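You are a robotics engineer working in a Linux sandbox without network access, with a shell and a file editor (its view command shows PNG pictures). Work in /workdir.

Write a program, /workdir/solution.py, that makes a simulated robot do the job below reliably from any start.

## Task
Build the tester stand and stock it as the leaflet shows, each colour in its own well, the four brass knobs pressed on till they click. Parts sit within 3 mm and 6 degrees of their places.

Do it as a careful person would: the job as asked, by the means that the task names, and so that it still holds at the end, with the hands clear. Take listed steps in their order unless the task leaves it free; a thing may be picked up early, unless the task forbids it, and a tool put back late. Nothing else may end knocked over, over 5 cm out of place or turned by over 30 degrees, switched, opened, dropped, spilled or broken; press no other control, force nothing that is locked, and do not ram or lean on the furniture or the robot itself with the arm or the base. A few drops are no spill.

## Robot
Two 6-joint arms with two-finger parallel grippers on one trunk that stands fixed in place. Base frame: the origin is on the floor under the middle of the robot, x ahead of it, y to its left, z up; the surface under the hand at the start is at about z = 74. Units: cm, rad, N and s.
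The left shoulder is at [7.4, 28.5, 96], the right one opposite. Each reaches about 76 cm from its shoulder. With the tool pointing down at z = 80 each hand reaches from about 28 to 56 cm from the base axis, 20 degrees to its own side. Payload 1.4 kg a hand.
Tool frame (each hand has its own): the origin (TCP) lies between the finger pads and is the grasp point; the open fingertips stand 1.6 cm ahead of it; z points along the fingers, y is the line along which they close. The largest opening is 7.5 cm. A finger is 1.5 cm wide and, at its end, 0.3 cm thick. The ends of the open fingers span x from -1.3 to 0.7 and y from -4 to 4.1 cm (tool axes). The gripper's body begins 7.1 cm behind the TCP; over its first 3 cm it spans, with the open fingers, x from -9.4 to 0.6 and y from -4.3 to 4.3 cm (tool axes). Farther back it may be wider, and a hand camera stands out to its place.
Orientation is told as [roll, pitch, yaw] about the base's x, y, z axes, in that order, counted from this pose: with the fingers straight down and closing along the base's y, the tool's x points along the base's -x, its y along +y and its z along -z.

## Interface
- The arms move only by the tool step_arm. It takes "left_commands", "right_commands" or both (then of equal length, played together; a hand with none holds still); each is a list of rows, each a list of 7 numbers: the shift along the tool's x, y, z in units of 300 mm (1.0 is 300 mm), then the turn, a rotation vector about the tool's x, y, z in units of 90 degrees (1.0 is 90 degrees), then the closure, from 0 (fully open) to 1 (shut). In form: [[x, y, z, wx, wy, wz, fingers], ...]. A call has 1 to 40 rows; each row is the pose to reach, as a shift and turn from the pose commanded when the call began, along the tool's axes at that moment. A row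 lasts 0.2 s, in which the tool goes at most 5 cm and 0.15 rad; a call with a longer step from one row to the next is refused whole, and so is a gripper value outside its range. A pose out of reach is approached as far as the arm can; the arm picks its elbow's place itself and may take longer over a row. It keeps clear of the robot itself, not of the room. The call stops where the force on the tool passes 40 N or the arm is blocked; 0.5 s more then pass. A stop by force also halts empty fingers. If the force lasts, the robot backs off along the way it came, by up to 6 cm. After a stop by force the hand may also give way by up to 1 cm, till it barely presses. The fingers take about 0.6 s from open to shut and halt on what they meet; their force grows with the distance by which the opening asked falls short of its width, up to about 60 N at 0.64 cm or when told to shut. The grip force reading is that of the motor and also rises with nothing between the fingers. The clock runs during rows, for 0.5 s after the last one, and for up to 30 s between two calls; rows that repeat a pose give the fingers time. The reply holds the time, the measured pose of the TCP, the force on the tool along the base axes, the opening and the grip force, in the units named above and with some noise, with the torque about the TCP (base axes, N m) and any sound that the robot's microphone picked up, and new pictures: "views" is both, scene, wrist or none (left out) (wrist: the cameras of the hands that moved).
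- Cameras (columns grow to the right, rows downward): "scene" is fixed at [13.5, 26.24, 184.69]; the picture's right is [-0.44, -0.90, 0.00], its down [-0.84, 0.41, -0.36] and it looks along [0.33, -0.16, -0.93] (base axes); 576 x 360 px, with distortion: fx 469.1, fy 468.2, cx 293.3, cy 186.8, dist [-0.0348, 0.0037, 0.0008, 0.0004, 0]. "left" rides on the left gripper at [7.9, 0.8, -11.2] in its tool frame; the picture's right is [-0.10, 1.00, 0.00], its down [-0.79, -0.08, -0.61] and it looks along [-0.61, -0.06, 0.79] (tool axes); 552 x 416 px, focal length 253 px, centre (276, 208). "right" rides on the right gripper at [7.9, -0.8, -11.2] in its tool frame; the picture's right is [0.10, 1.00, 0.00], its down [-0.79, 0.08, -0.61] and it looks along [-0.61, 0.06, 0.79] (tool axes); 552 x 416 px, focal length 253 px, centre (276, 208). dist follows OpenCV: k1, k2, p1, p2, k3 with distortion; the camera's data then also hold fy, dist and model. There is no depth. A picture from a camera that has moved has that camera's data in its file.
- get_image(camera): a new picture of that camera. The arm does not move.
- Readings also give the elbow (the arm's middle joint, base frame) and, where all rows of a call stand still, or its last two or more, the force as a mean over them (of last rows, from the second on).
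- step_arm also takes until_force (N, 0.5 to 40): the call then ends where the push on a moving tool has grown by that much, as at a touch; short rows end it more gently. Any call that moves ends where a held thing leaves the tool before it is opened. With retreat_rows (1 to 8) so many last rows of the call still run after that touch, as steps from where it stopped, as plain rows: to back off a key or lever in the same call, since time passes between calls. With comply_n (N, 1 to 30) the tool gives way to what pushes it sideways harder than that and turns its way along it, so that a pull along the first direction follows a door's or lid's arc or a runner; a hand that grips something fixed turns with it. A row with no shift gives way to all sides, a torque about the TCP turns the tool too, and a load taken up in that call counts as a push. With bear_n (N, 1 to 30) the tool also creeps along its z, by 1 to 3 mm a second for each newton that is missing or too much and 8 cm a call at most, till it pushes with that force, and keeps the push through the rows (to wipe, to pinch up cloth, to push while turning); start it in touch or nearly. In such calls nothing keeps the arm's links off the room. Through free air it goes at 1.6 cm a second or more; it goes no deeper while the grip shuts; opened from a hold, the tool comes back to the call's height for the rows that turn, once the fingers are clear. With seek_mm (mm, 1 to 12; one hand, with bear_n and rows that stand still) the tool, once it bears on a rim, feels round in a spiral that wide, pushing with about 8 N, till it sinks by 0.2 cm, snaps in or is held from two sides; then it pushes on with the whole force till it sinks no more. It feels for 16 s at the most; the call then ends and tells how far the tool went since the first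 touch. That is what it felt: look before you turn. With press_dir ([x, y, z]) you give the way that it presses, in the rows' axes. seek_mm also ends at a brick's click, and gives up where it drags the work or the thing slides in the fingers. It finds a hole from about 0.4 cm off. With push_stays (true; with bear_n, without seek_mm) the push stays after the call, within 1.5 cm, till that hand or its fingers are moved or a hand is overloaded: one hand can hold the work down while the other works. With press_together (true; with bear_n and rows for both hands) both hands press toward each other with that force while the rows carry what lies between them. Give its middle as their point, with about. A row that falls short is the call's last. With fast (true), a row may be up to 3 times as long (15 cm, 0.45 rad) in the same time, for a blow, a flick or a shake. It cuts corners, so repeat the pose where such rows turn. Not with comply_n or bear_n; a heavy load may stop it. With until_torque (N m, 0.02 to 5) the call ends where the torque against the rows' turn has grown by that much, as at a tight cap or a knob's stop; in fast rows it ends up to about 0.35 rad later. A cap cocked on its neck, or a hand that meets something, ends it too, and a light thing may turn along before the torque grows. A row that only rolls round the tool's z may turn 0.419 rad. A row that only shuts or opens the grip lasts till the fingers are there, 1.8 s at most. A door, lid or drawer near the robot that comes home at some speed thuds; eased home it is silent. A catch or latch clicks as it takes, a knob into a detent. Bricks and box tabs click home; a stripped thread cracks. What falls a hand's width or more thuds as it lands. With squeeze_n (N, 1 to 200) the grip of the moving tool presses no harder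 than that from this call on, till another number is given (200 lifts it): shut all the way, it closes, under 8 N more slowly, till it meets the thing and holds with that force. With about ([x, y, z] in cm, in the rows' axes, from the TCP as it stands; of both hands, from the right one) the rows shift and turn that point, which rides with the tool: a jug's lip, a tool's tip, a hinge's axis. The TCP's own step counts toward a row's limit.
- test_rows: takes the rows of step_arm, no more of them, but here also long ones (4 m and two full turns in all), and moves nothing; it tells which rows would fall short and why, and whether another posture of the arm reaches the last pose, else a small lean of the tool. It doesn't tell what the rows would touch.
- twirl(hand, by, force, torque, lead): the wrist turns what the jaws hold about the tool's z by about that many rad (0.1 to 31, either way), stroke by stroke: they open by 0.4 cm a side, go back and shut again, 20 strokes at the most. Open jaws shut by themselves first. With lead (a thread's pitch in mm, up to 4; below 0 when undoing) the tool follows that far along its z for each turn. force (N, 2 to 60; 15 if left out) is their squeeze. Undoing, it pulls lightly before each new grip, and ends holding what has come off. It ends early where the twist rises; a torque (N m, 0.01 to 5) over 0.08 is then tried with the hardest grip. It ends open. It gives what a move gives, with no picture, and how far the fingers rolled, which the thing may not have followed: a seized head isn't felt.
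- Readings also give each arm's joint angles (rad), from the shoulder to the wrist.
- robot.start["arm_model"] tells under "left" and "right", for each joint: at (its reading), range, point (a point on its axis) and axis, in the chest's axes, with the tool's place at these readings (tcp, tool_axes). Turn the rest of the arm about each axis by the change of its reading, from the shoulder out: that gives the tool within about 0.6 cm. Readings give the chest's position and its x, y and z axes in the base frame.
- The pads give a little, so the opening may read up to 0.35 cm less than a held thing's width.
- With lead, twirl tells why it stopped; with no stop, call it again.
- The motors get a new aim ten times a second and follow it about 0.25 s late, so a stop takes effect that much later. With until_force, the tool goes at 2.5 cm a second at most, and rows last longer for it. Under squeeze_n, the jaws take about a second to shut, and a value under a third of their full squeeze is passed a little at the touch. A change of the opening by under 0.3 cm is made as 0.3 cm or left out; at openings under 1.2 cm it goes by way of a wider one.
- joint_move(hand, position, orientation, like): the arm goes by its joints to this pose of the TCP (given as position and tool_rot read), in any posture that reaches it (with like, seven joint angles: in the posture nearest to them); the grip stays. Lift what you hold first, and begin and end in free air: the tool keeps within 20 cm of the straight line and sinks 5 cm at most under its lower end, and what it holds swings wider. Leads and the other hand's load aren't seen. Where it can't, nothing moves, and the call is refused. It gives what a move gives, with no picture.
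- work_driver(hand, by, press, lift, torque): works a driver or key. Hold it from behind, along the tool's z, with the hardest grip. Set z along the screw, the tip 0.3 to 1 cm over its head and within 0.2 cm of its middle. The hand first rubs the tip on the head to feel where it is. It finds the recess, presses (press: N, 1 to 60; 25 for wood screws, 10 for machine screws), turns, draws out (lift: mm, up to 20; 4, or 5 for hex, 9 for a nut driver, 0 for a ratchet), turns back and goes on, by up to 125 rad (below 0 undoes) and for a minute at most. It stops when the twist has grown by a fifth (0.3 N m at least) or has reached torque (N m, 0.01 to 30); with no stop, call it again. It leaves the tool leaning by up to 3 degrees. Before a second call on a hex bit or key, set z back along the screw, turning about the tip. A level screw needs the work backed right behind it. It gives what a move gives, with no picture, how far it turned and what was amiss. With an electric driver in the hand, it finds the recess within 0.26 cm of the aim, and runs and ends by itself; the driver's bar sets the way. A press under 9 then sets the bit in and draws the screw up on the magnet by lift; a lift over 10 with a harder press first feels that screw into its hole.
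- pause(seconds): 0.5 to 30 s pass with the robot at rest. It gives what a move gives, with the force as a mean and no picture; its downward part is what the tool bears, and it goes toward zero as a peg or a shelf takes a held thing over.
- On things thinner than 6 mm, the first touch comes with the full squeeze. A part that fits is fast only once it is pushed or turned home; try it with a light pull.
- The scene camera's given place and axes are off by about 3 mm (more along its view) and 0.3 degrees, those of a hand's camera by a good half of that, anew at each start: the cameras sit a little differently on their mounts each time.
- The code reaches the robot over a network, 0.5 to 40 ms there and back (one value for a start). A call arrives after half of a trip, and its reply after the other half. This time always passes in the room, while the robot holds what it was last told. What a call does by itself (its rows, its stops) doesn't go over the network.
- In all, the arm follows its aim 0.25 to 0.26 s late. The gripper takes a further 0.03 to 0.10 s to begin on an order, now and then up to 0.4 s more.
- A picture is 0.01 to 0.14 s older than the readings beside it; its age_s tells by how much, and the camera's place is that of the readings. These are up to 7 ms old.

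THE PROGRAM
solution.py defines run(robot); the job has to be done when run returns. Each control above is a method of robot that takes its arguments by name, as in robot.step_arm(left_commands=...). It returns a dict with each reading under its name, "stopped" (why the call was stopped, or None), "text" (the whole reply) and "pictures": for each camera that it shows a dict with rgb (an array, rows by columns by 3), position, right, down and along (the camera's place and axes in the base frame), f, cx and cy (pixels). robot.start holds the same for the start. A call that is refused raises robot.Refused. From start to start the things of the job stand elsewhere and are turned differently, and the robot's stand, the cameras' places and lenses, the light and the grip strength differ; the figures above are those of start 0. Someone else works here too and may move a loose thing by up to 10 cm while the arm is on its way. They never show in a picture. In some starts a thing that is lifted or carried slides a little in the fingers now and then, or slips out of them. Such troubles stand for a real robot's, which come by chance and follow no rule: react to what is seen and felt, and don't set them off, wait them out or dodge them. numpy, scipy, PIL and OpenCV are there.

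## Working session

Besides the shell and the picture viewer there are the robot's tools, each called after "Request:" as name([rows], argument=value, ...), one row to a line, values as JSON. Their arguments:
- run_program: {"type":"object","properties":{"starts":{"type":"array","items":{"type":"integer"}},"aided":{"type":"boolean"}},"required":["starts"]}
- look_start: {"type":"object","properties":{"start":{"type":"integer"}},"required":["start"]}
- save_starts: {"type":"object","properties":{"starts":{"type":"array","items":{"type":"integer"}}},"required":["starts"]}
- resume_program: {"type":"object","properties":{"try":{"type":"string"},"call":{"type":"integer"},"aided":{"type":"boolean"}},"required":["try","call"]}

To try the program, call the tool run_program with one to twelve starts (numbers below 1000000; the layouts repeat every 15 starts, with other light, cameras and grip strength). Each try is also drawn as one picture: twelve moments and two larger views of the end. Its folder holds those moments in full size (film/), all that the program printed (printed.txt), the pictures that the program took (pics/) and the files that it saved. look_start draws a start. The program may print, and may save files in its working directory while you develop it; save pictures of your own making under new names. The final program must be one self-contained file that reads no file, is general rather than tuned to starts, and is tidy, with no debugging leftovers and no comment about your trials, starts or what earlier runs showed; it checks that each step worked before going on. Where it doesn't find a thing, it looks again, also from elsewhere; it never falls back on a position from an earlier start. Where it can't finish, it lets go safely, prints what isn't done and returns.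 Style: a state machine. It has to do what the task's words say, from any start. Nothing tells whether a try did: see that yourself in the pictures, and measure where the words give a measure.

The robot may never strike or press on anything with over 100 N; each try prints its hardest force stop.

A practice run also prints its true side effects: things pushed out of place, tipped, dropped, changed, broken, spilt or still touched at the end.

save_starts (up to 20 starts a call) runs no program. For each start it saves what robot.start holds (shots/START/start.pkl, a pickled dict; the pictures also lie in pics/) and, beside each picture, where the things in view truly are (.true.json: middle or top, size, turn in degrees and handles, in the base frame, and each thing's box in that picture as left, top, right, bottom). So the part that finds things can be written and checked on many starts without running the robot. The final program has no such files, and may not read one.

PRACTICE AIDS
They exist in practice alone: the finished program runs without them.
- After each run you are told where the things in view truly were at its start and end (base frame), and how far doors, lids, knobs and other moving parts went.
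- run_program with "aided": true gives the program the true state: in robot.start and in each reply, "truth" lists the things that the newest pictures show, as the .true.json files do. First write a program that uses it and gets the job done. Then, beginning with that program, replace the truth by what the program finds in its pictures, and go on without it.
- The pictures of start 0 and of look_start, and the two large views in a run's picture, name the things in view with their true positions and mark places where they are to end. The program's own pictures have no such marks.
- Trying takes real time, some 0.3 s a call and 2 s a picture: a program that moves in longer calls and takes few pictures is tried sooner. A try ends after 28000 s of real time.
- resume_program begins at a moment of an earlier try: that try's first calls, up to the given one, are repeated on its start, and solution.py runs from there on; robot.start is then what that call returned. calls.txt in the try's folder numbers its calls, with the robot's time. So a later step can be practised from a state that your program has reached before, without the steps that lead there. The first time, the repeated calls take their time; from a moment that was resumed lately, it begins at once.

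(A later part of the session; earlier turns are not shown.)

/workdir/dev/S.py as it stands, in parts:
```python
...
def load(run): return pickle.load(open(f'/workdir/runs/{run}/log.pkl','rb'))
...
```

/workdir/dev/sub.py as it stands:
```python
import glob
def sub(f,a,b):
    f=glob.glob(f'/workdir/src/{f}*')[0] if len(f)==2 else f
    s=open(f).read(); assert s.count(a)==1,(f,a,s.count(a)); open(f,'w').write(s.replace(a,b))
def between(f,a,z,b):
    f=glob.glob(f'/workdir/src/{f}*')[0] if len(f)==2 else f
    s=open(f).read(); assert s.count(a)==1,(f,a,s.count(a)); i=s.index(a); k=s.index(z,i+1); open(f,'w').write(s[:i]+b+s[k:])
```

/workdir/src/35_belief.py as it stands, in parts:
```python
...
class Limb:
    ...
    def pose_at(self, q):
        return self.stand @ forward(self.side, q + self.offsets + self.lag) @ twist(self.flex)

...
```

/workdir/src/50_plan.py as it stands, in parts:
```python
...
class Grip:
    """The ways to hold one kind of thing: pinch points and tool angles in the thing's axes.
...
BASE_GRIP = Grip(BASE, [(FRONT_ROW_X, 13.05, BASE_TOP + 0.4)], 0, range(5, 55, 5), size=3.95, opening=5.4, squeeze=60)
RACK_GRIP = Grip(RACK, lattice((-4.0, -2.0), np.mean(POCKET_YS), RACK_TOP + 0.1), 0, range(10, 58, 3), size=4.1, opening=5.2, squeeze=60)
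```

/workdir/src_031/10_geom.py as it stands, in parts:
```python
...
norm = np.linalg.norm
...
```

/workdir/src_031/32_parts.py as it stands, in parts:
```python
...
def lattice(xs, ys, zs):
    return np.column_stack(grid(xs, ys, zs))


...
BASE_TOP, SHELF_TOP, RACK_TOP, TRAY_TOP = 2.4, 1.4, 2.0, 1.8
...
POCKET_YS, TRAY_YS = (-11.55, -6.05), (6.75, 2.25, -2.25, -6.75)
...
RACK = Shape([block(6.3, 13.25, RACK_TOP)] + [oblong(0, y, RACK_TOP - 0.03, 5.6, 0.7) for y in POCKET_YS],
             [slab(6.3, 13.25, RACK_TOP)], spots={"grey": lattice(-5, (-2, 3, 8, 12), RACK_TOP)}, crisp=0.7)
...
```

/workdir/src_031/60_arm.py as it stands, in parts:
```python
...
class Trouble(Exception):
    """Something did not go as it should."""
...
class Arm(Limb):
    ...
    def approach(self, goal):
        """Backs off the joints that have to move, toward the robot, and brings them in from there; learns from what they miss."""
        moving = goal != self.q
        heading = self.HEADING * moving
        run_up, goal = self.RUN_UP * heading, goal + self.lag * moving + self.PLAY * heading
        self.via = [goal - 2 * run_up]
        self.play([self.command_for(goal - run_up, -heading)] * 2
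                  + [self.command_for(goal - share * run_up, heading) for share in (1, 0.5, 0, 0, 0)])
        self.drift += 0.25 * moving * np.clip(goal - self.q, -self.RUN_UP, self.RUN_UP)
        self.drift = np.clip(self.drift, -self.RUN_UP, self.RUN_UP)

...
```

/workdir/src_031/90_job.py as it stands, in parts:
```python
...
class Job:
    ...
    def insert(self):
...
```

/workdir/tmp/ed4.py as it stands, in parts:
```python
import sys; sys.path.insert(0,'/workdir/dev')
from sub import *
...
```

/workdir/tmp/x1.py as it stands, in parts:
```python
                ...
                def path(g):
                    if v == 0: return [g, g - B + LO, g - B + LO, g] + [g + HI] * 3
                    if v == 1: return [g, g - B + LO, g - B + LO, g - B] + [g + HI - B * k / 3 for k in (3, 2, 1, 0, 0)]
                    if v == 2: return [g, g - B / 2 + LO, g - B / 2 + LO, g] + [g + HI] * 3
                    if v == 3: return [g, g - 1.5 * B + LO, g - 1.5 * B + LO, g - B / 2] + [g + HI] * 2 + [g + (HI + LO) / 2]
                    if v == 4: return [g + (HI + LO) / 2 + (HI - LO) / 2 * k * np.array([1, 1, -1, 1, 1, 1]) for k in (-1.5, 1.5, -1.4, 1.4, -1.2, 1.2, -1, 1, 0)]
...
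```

```bash
cd /workdir && cat > tmp/ed5.py <<'E'
import sys; sys.path.insert(0,'/workdir/dev')
from sub import *
sub('50','''RACK_GRIP = Grip(RACK, lattice((-4.0, -2.0), np.mean(POCKET_YS), RACK_TOP + 0.1), 0, range(10, 58, 3), size=4.1, opening=5.2, squeeze=60)''',
'''RACK_GRIP = Grip(RACK, lattice((-4.6, -3.4, -2.0), np.mean(POCKET_YS) - 0.12, RACK_TOP + 0.1), 0, range(10, 58, 3),
                 size=4.1, opening=4.85, squeeze=60)''')
sub('60','''        self.drift += 0.25 * moving''','''        if norm((self.pose_at(goal) - self.pose)[:3, 3]) > 0.9:
            raise Trouble(f"something is in the way of the {self.side} hand")
        self.drift += 0.25 * moving''')
E
python3 tmp/ed5.py; awk '/^== c/{n=substr($2,2)+0} n>=530 && n<=564' runs/031_start16/log.txt | grep -v " app " | sed 's/ dq\[[^]]*\]//' | cut -c1-220 | head -50; python3 - <<'E'
import pickle
rec=pickle.load(open('/workdir/runs/031_start16/rec.pkl','rb'))
for c in rec[480:485]+rec[536:548]:
    print(c['n'],c['who'],c['r']['time_s'],c['r']['right_position'],[(t['name'][:4],t['centre'],t['yaw'],t['tilt']) for t in c['r'].get('truth') or [] if ('purple' if c['n']>500 else 'pink') in t['name']])
print(rec[539]['r']['text'][:700])
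E
```

```text
== c530 t1022 PLAN purple tester (7)
     error purple tester [-138.5 -102.3  -58.2   -0.1    0.3   -8.3] [18.17  0.27]
     right cost 0.0 pinch [0.  0.  7.3] pitch 20 cpu 0.5 
== c530 t1022 PICK purple tester (7)
  c531 1028.2 r travel.follow n18 p[ 35.44 -22.25  86.33] w3.75 F[4.3, 2.0, 0.3] 
   pic c532 r: purple  0.76/123/0.6 [ 0.1  0.3  0.2 -0.   0.  -0. ]
      true [-13.69 -10.17   4.1 ] z[74.0, 82.2] yaw-8 est [-13.68 -10.22   4.1 ] yaw-8.4
  c533 1031.5 r straight.follow n7 p[ 36.14 -22.23  82.36] w3.75 F[-0.1, 1.1, 2.4] 
   pic c536 r: purple  0.87/125/0.3 [-0.1 -0.1  0.3 -0.   0.  -0. ]
      true [-13.69 -10.17   4.1 ] z[74.0, 82.2] yaw-8 est [-13.68 -10.23   4.1 ] yaw-8.4
     miss 0.8 [ 0.3 -0.6 -1.1 -0.   0.4  0. ] h-0.09
  c537 1038.1 r shut.rest n6 p[ 36.28 -22.18  81.87] w1.65 F[1.5, -0.3, 0.4] 
  c538 1039.6 r straight.follow n5 p[ 36.14 -22.21  83.19] w1.65 F[0.4, 0.0, -4.0] 
   pic c539 r: purple  0.95/86/0.3 [-0.1 -0.1  0.4 -0.1 -0.   0. ]
      true [-13.79 -10.16   5.5 ] z[75.4, 83.6] yaw-8 est [-13.84 -10.18   5.47] yaw-8.4
== c539 t1040 CARRY purple tester (7)
  c540 1043.8 r travel.follow n16 p[ 43.32 -16.12  89.97] w0.0 F[-0.1, 0.1, -0.7] stopped in row 9 (right hand): the held thing left the tool; the commanded pose is now the measured one
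== c540 t1044 RECOVER purple tester (7) TROUBLE the right arm stopped in row 9 (right hand): the held thing left the tool; the commanded pose is now the measured one
  c541 1044.6 r let_go.rest n1 p[ 43.32 -16.12  89.97] w0.0 F[-3.9, -0.6, -0.6] 
  c542 1045.9 r let_go.rest n3 p[ 43.32 -16.12  89.96] w3.81 F[0.2, -0.4, 0.8] 
  c543 1047.9 r straight.follow n7 p[ 42.56 -16.47  94.34] w3.81 F[-0.8, 0.6, -2.5] 
== c543 t1048 SEARCH purple tester (7)
  c544 1049.2 r sync n0 p[ 42.58 -16.53  94.35] w3.81 F[-1.3, -1.0, -2.3] 
  c545 1051.7 r travel.follow n9 p[ 40.96 -10.25  88.15] w7.51 F[-3.1, -1.4, 1.4] 
   pic c546 r: base 0.92/928/0.3 [ 0.2  0.4  0.1  0.  -0.1 -0. ]
      true [0.  0.  1.2] z[74.0, 76.4] yaw0 est [0.  0.  1.2] yaw-0.0
  c547 1055.5 r travel.follow n7 p[ 40.97 -10.06  92.68] w7.51 F[1.3, -0.9, -3.3] 
   pic c548 r: plain s 0.95/326/0.5 [-0.1  0.  -0.1 -0.1 -0.1 -0. ]
      true [0.12 0.08 6.1 ] z[79.4, 80.8] yaw0 est [ 0.13 -0.01  6.1 ] yaw-0.0
== c548 t1056 SURVEY purple tester (7)
  c549 1057.3 l sync n0 p[34.39  8.82 91.15] w7.45 F[1.0, -0.2, 0.1] 
  c550 1060.9 l travel.follow n15 p[ 28.99  29.77 100.67] w7.45 F[0.0, -0.4, -4.2] 
  c551 1064.3 r travel.follow n14 p[ 29.1  -29.87 101.1 ] w7.51 F[3.1, 0.6, 2.0] 
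  c553 1068.8 l travel.follow n10 p[41.82 29.96 97.81] w7.45 F[-5.0, -0.6, -1.7] 
  c554 1071.4 r travel.follow n10 p[ 41.78 -30.11  97.95] w7.51 F[-5.4, 0.3, -1.4] 
  c556 1076.6 l travel.follow n14 p[34.02 10.25 97.84] w7.45 F[-2.9, 4.4, -2.6] 
  c557 1080.0 r travel.follow n14 p[ 34.1  -10.09  97.89] w7.51 F[-4.4, -3.2, -2.8] 
  c559 1086.2 l travel.follow n19 p[30.15 41.9  99.85] w7.45 F[4.2, 1.3, 3.2] 
  c560 1090.6 r travel.follow n19 p[ 30.19 -42.02 100.1 ] w7.51 F[3.1, -0.7, 3.0] 
  c562 1096.8 l travel.follow n19 p[ 23.79  14.05 101.99] w7.45 F[-2.3, 3.9, -3.5] 
  c563 1101.2 r travel.follow n19 p[ 24.   -14.18 101.97] w7.51 F[-2.5, -2.7, -4.0] 
   pic c564 r: ?purple  0.56/124/0.2
== c564 t1102 PLAN purple tester (7)
     error purple tester [-197.6  -94.5  -57.9   -0.1    0.3  -10.7] [22.66  0.29]
     right cost 0.2 pinch [0.  0.  7.3] pitch 20 cpu 0.4 
== c564 t1102 PICK purple tester (7)
  c565 1108.3 r travel.follow n21 p[ 29.78 -21.59  86.34] w3.7 F[-0.2, 1.3, 2.2] 
   pic c566 r: !purple  0.20/123/0.3 [ 0.2  0.1 -0.1 -0.  -0.  -1.6]; !purple  0.32/123/3.5 [ 21.2   3.1  -0.3   0.   -0.1 -11.8]; !?purple  0.61/33/0.9 [ 1.3  2.6  0.  -0.  -0.   0.1]; !?purple  0.60/42/0.4 [-0.6  1.4 -
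      true [-16.71  -9.99   1.5 ] z[73.7, 77.4] yaw8 est [-19.62  -9.45   4.1 ] yaw-10.8
481 pictures 929.6 [46.85, -36.9, 83.09] [('pink', [46.9, -36.8, 79.3], 98.0, 1)]
482 travel.follow 934.3 [46.9, -36.9, 83.16] [('pink', [47.0, -36.9, 79.4], 98.0, 0)]
483 travel.follow 937.2 [46.94, -36.82, 90.18] [('pink', [47.7, -37.0, 78.2], 93.0, 3)]
484 let_go.rest 937.9 [46.94, -36.87, 90.18] [('pink', [47.6, -37.2, 78.1], 93.0, 0)]
485 let_go.rest 939.1 [46.94, -36.86, 90.19] [('pink', [47.6, -37.2, 78.1], 93.0, 0)]
537 shut.rest 1038.1 [36.21, -21.93, 81.74] [('purp', [36.3, -21.9, 78.1], -87.0, 0)]
538 straight.follow 1039.6 [36.1, -22.01, 83.14] [('purp', [36.2, -21.9, 79.5], -87.0, 0)]
539 pictures 1040.3 [36.09, -22.01, 83.15] [('purp', [36.2, -21.9, 79.5], -87.0, 0)]
540 travel.follow 1043.8 [43.22, -15.96, 89.92] [('purp', [33.3, -22.3, 75.5], -71.0, 90)]
541 let_go.rest 1044.6 [43.22, -15.95, 89.93] [('purp', [33.3, -22.3, 75.5], -71.0, 90)]
542 let_go.rest 1045.9 [43.23, -15.95, 89.93] [('purp', [33.3, -22.3, 75.5], -71.0, 90)]
543 straight.follow 1047.9 [42.44, -16.34, 94.31] [('purp', [33.3, -22.3, 75.5], -71.0, 90)]
544 sync 1049.2 [42.46, -16.39, 94.28] [('purp', [33.3, -22.3, 75.5], -71.0, 90)]
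545 travel.follow 1051.7 [40.74, -10.01, 88.09] [('purp', [33.3, -22.3, 75.5], -71.0, 90)]
546 pictures 1052.5 [40.74, -10.02, 88.09] [('purp', [33.3, -22.3, 75.5], -71.0, 90)]
547 travel.follow 1055.5 [40.74, -9.83, 92.74] [('purp', [33.3, -22.3, 75.5], -71.0, 90)]
548 pictures 1056.3 [40.74, -9.83, 92.76] [('purp', [33.3, -22.3, 75.5], -71.0, 90)]
time_s: 1043.8
left_position: [34.46, 9.01, 90.93]
left_tool_rot: [0.079, -0.752, -0.833]
left_contact_force: [0.0, 0.0, 0.8]
left_wrist_torque: [0.03, 0.02, 0.04]
left_width: 7.45
left_gripper_force: 0.0
left_joint angles: [0.623, -0.101, 0.0, 2.356, 0.134, 1.506, -0.152]
left_elbow: [5.4, 30.41, 122.3]
right_position: [43.22, -15.96, 89.92]
right_tool_rot: [0.017, -0.337, 0.235]
right_contact_force: [-0.1, 0.1, -0.7]
right_wrist_torque: [0.01, -0.01, 0.0]
right_width: 0.0
right_gripper_force: 2.2
right_joint angles: [0.358, 0.372, 0.0, 1.702, 0.731, 1.593, 0.115]
right_elbow: [16.91, -25.9, 120.6]
right joints allow a turn about the tool's z of: [1.92, -2.269]
chest position: [0.0, 0.0, 96
```

```bash
cd /workdir && wc -l src/*.py && cat src/10_geom.py src/30_shapes.py src/32_parts.py
```

```text
   111 src/10_geom.py
    71 src/20_kin.py
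    95 src/30_shapes.py
    74 src/32_parts.py
   181 src/35_belief.py
   269 src/40_vision.py
   210 src/50_plan.py
   176 src/55_scene.py
   161 src/57_steps.py
   303 src/60_arm.py
   462 src/90_job.py
  2113 total
from contextlib import suppress
from enum import Enum, auto
from functools import cached_property

import cv2
import numpy as np
from scipy.linalg import block_diag
from scipy.optimize import linear_sum_assignment
from scipy.spatial.transform import Rotation

TABLE = 74.0
UP = np.array([0.0, 0.0, 1.0])
rad = np.radians
norm = np.linalg.norm


# ---------------------------------------------------------------- rigid motions
# Poses are 4 x 4 matrices in cm; most of these functions also take stacks of them.

def rot_about(axis, angle):
    i, j = (axis + 1) % 3, (axis + 2) % 3
    R = np.zeros(np.shape(angle) + (3, 3))
    R[..., axis, axis] = 1
    R[..., i, i] = R[..., j, j] = np.cos(angle)
    R[..., j, i] = np.sin(angle)
    R[..., i, j] = -R[..., j, i]
    return R


def rot_x(angle):
    return rot_about(0, angle)


def rot_y(angle):
    return rot_about(1, angle)


def rot_z(angle):
    return rot_about(2, angle)


def rot(vector):
    return cv2.Rodrigues(np.asarray(vector, float))[0]


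def rotvec(R):
    return Rotation.from_matrix(R).as_rotvec()


def frame(R=np.eye(3), p=(0, 0, 0)):
    T = np.zeros(np.broadcast_shapes(R.shape[:-2], np.shape(p)[:-1]) + (4, 4))
    T[..., :3, :3], T[..., :3, 3], T[..., 3, 3] = R, p, 1
    return T


def shift(x=0.0, y=0.0, z=0.0):
    return frame(p=np.stack(np.broadcast_arrays(x, y, z), -1))


def flat(x, y, yaw=0.0, z=TABLE):
    return shift(x, y, z) @ frame(rot_z(yaw))


def inv(T):
    back = np.swapaxes(T[..., :3, :3], -1, -2)
    return frame(back, -(back @ T[..., :3, 3:])[..., 0])


def apply(T, points):
    points = np.asarray(points, float)
    moved = points @ np.swapaxes(T[..., :3, :3], -1, -2)
    return moved + (T[..., :3, 3] if points.ndim == 1 else T[..., None, :3, 3])


def twist(x):
    """The motion made of a shift x[:3] and a rotation vector x[3:]."""
    return frame(rot(x[3:]), x[:3])


def untwist(T):
    return np.r_[T[:3, 3], rotvec(T[:3, :3])]


def adjoint(T):
    """Carries a small twist from T's own axes into its parent's."""
    A = np.zeros((6, 6))
    A[:3, :3] = A[3:, 3:] = T[:3, :3]
    A[:3, 3:] = np.cross(T[:3, 3], T[:3, :3].T).T
    return A


def spreads(shifts, turns):
    """A twist's covariance from standard deviations in cm and degrees."""
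    return np.diag(np.r_[np.broadcast_to(shifts, 3), rad(np.broadcast_to(turns, 3))] ** 2 + 1e-10)


def yaw_of(T):
    return np.arctan2(T[..., 1, 0], T[..., 0, 0])


def tilt_of(T):
    return np.arccos(np.clip(T[..., 2, 2], -1, 1))


def wrap(angle):
    return (angle + np.pi) % (2 * np.pi) - np.pi


def grid(*axes):
    """Every combination of the given values, as one flat array for each axis."""
    return [a.ravel() for a in np.meshgrid(*[np.atleast_1d(a).astype(float) for a in axes], indexing="ij")]


# ---------------------------------------------------------------- shapes of the things

def line(a, b, step=0.5):
    """Samples along a straight edge: rows of point and direction."""
    a, b = np.array(a, float), np.array(b, float)
    length = norm(b - a)
    trim = min(0.2, length / 3)
    at = np.linspace(trim, length - trim, max(2, int(length / step)))
    along = (b - a) / length
    return np.hstack([a + at[:, None] * along, np.tile(along, (len(at), 1))])


def outline(corners, step=0.5):
    return np.vstack([line(a, b, step) for a, b in zip(corners, corners[1:] + corners[:1])])


def oblong(x, y, z, half_x, half_y, step=0.5):
    return outline([(x + i * half_x, y + j * half_y, z) for i, j in ((-1, -1), (1, -1), (1, 1), (-1, 1))], step)


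def ring(x, y, z, radius, count=20):
    a = np.arange(count) * 2 * np.pi / count
    return np.c_[x + radius * np.cos(a), y + radius * np.sin(a), z + 0 * a, -np.sin(a), np.cos(a), 0 * a]


def block(half_x, half_y, top, bottom=0.0, step=0.5):
    uprights = [line((x, y, bottom), (x, y, top), step) for x in (-half_x, half_x) for y in (-half_y, half_y)]
    return np.vstack([oblong(0, 0, z, half_x, half_y, step) for z in (bottom, top)] + uprights)


class Shape:
    """Edges to look for, and solids that hide and obstruct, about the middle of a thing's underside.

    boxes: (x0, y0, z0, x1, y1, z1). rods: upright cylinders (x, y, radius, z0, z1).
    flanks: stretches of rod (the same five numbers) whose two sides show as edges. glass: rods that hide nothing.
    spots: for each colour, points that show it. crisp: the least share of its edges that a picture of it shows.
    """

    def __init__(self, edges=(), boxes=(), rods=(), flanks=(), glass=(), spots=None, crisp=0.75):
        self.edges = np.vstack(edges) if len(edges) else np.zeros((0, 6))
        self.boxes = np.array(boxes, float).reshape(-1, 6)
        self.rods = np.array(rods, float).reshape(-1, 5)
        self.flanks = np.array(flanks, float).reshape(-1, 5)
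        self.all_rods = np.vstack([self.rods, np.reshape(glass, (-1, 5))])
        self.spots, self.crisp = spots or {}, crisp
        around = [(x - r, y - r, z0, x + r, y + r, z1) for x, y, r, z0, z1 in self.all_rods]
        corners = np.vstack([self.boxes, np.reshape(around, (-1, 6))]).reshape(-1, 3)
        self.low, self.high = corners.min(0), corners.max(0)
        self.middle = (self.low + self.high) / 2

    def edges_from(self, eye):
        found = [self.edges]
        for x, y, radius, z0, z1 in self.flanks:
            to_eye = eye[:2] - (x, y)
            turn = np.arccos(min(1.0, radius / norm(to_eye)))
            for a in np.arctan2(to_eye[1], to_eye[0]) + np.array([turn, -turn]):
                px, py = x + radius * np.cos(a), y + radius * np.sin(a)
                found.append(line((px, py, z0 - 0.1), (px, py, z1 + 0.1), 0.15))
        return np.vstack(found)

    def hides(self, points, eye, inset=0.06):
        ray = points - eye
        ray[np.abs(ray) < 1e-9] = 1e-9
        hidden = np.zeros(len(points), bool)
        for box in self.boxes:
            a, b = (box[:3] + inset - eye) / ray, (box[3:] - inset - eye) / ray
            enter, leave = np.minimum(a, b).max(1), np.maximum(a, b).min(1)
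            hidden |= (enter < leave) & (enter < 1) & (leave > 0)
        for x, y, radius, z0, z1 in self.rods:
            start = eye[:2] - (x, y)
            a, b = (ray[:, :2] ** 2).sum(1), ray[:, :2] @ start
            root = np.sqrt(np.maximum(b * b - a * (start @ start - (radius - inset) ** 2), 0))
            low, high = (z0 + inset - eye[2]) / ray[:, 2], (z1 - inset - eye[2]) / ray[:, 2]
            enter = np.maximum((-b - root) / a, np.minimum(low, high))
            leave = np.minimum((-b + root) / a, np.maximum(low, high))
            hidden |= (enter < leave) & (enter < 1) & (leave > 0)
        return hidden

    def distance(self, points):
        """How far each point is from the solids; below zero inside."""
        least = np.full(len(points), np.inf)
        for box in self.boxes:
            gap = np.maximum(box[:3] - points, points - box[3:])
            least = np.minimum(least, norm(np.maximum(gap, 0), axis=1) + np.minimum(gap.max(1), 0))
        for x, y, radius, z0, z1 in self.all_rods:
            gap = np.c_[norm(points[:, :2] - (x, y), axis=1) - radius, np.maximum(z0 - points[:, 2], points[:, 2] - z1)]
            least = np.minimum(least, norm(np.maximum(gap, 0), axis=1) + np.minimum(gap.max(1), 0))
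        return least


def slab(half_x, half_y, height):
    return -half_x, -half_y, 0, half_x, half_y, height



def wells(x, ys, z, radius, count=20):
    return [ring(x, y, z - 0.04, radius, count) for y in ys]


def lattice(xs, ys, zs):
    return np.column_stack(grid(xs, ys, zs))


def stepped_panel():
    profile = [(-5.5, 0), (5.5, 0), (5.5, HIGH_STEP), (-0.1, HIGH_STEP), (-0.1, LOW_STEP), (-5.5, LOW_STEP)]
    edges = [outline([(x, y, z) for x, z in profile]) for y in (-0.6, 0.6)]
    edges += [line((x, -0.6, z), (x, 0.6, z), 0.3) for x, z in profile]
    edges += [ring(x, 0, z, 0.29, 10) for x, z in PINS]
    return Shape(edges, [slab(5.5, 0.6, LOW_STEP), (-0.1, -0.6, 0, 5.5, 0.6, HIGH_STEP)],
                 [(x, 0, 0.3, z, z + PIN) for x, z in PINS], [(x, 0, 0.29, z + 0.1, z + PIN - 0.3) for x, z in PINS],
                 spots={"shaded walnut": np.vstack([lattice((-4, -1), 0, 3), lattice((1, 4), 0, 7.5)])})


def tester_bottle(colour):
    rings = ((8.24, 0.86, 16), (6.3, 0.86, 16), (3.81, 1.565, 24), (1.98, 1.565, 24), (0.98, 1.29, 20))
    return Shape([ring(0, 0, *r) for r in rings], rods=[(0, 0, 0.85, 5.5, 8.2), (0, 0, 1.3, 1.0, 5.3), (0, 0, 1.57, 1.98, 3.81)],
                 flanks=[(0, 0, 0.86, 6.5, 8.0), (0, 0, 1.29, 4.0, 4.9), (0, 0, 1.565, 2.1, 3.7)],
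                 glass=[(0, 0, 1.54, 0, 5.9)], spots={colour: lattice(0, (-0.4, 0.4), (3.9, 6.0, 7.0, 8.0))}, crisp=0.55)


def printed_leaflet():
    rules = [line((0, -20.1, z), (0, 20.1, z), 1.5) for z in (9.45, 18.25, 27.0)]
    sheet = outline([(0, -21.05, 0), (0, 21.05, 0), (0, 21.05, 30.1), (0, -21.05, 30.1)], 1.0)
    plan = outline([(0, -7.4, 1.15), (0, -17.85, 1.15), (0, -17.85, 8.0), (0, -7.4, 8.0)], 0.3)
    return Shape([sheet, plan] + rules, [(0, -21.05, 0, 0.3, 21.05, 30.1)],
                 spots={"print": lattice(0, (-8.2, -11.4, -13.8, -16.2), (1.6, 3.2))})


BASE_TOP, SHELF_TOP, RACK_TOP, TRAY_TOP = 2.4, 1.4, 2.0, 1.8
SLOT_X, SIDE_YS, WELL_YS = 3.0, (12.5, -12.5), (7.0, 0.0, -7.0)
FRONT_ROW_X, JAR_Y, HOLDER_YS = -6.6, 9.0, (-10.0, -6.0, -2.0, 2.0)
LOW_STEP, HIGH_STEP, PIN = 4.6, 9.0, 2.2
PINS = ((-2.85, LOW_STEP), (2.25, HIGH_STEP))
UPPER_HOLE_X, UPPER_WELL_X, BOARD_SLOT_X = -0.5, -0.72, 1.9
POCKET_YS, TRAY_YS = (-11.55, -6.05), (6.75, 2.25, -2.25, -6.75)
PANEL_DEPTH, BOARD_DEPTH, WELL_DEPTH, JAR_DEPTH, PEG = 1.6, 1.1, 0.9, 0.8, 1.2
PLAN_DOTS = [(0, y, z) for z in (6.35, 4.6) for y in (-10.15, -12.6, -15.08)]
BLANK_PAPER = (0, -6.3, 5.5)

BASE = Shape([block(9.8, 15.0, BASE_TOP, 0.3)] + wells(FRONT_ROW_X, [JAR_Y], BASE_TOP, 2.19, 24)
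             + [oblong(SLOT_X, y, BASE_TOP - 0.03, 5.57, 0.67) for y in SIDE_YS]
             + wells(FRONT_ROW_X, HOLDER_YS, BASE_TOP, 0.31, 8), [slab(9.8, 15.0, BASE_TOP)],
             spots={"walnut": lattice((-8.8, -3.5, 3, 8.8), (-14, -7, 0, 7, 14), BASE_TOP)})
PANEL = stepped_panel()
SHELF_SPOTS = {"maple": lattice((-1.6, 0.8), (-13.5, -10, -3.5, 3.5, 10, 13.5), SHELF_TOP)}
PLAIN_SHELF = Shape([block(2.5, 14.5, SHELF_TOP)] + wells(0, SIDE_YS, SHELF_TOP, 0.35, 10) + wells(0, WELL_YS, SHELF_TOP, 1.63),
                    [slab(2.5, 14.5, SHELF_TOP)], spots=SHELF_SPOTS)
SLOTTED_SHELF = Shape([block(2.8, 14.5, SHELF_TOP), oblong(BOARD_SLOT_X, 0, SHELF_TOP - 0.03, 0.25, 8.08)]
                      + wells(UPPER_HOLE_X, SIDE_YS, SHELF_TOP, 0.35, 10) + wells(UPPER_WELL_X, WELL_YS, SHELF_TOP, 1.63),
                      [slab(2.8, 14.5, SHELF_TOP)], spots=SHELF_SPOTS)
BOARD = Shape([block(0.2, 8.0, 12.5)], [slab(0.2, 8.0, 12.5)], spots={"maroon": lattice(-0.2, (-7, -2.5, 2.5, 7), (2.6, 5, 7, 11.8))})
RACK = Shape([block(6.3, 13.25, RACK_TOP)] + [oblong(0, y, RACK_TOP - 0.03, 5.6, 0.7) for y in POCKET_YS],
             [slab(6.3, 13.25, RACK_TOP)], spots={"grey": lattice(-5, (-2, 3, 8, 12), RACK_TOP)}, crisp=0.7)
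TRAY = Shape([block(4.2, 9.0, TRAY_TOP)], [slab(4.2, 9.0, TRAY_TOP)],
             spots={"grey": lattice((-3.4, 0.5), (-8.3, -4.5, 0, 4.5, 8.3), TRAY_TOP)}, crisp=0.68)
KNOB = Shape([ring(0, 0, 0, 0.675, 28), ring(0, 0, 1.74, 0.59, 20)], rods=[(0, 0, 0.68, 0, 1.75)],
             flanks=[(0, 0, 0.675, 0.1, 1.0), (0, 0, 0.66, 1.3, 1.6)], spots={"brass": lattice(0, 0, (0.5, 1.2))})
HOLDER = Shape([ring(0, 0, PEG, 0.6, 24), ring(0, 0, 3.4, 0.6, 24)] + [line((0, y, 3.8), (0, y, 8.4), 0.3) for y in (-0.36, 0.36)],
               [(-0.07, -0.35, 3.4, 0.07, 0.35, 8.4)], [(0, 0, 0.6, PEG, 3.4), (0, 0, 0.28, 0, PEG)],
               [(0, 0, 0.6, PEG + 0.1, 3.3), (0, 0, 0.27, 0.3, PEG - 0.1)], spots={"grey": lattice(0, 0, (1.8, 2.8))})
JAR = Shape([ring(0, 0, z, r, 24) for z, r in ((4.95, 2.04), (3.73, 2.07), (2.9, 2.1), (1.66, 2.1), (0.1, 2.05))],
            rods=[(0, 0, 2.08, 0, 5.0)], flanks=[(0, 0, 2.06, 0.4, 1.6), (0, 0, 2.07, 4.0, 4.7)],
            spots={"lid": lattice((-1, 1), (-1, 1), 4.95), "coffee": lattice(-1.9, (-0.8, 0, 0.8), (0.9, 3.3)),
                   "label": lattice(-1.95, (-0.8, 0, 0.8), 2.3)}, crisp=0.65)
STAND = Shape(boxes=[slab(9.8, 15.0, BASE_TOP), (-2.5, -14.5, 0, 8.6, 14.5, 8.5), (2.9, -14.5, 0, 8.6, 14.5, 13.0)])
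LEAFLET = printed_leaflet()
EASEL = Shape(boxes=[(0.5, -21, 0, 15.0, 21, 0.5)], crisp=0.7)
```

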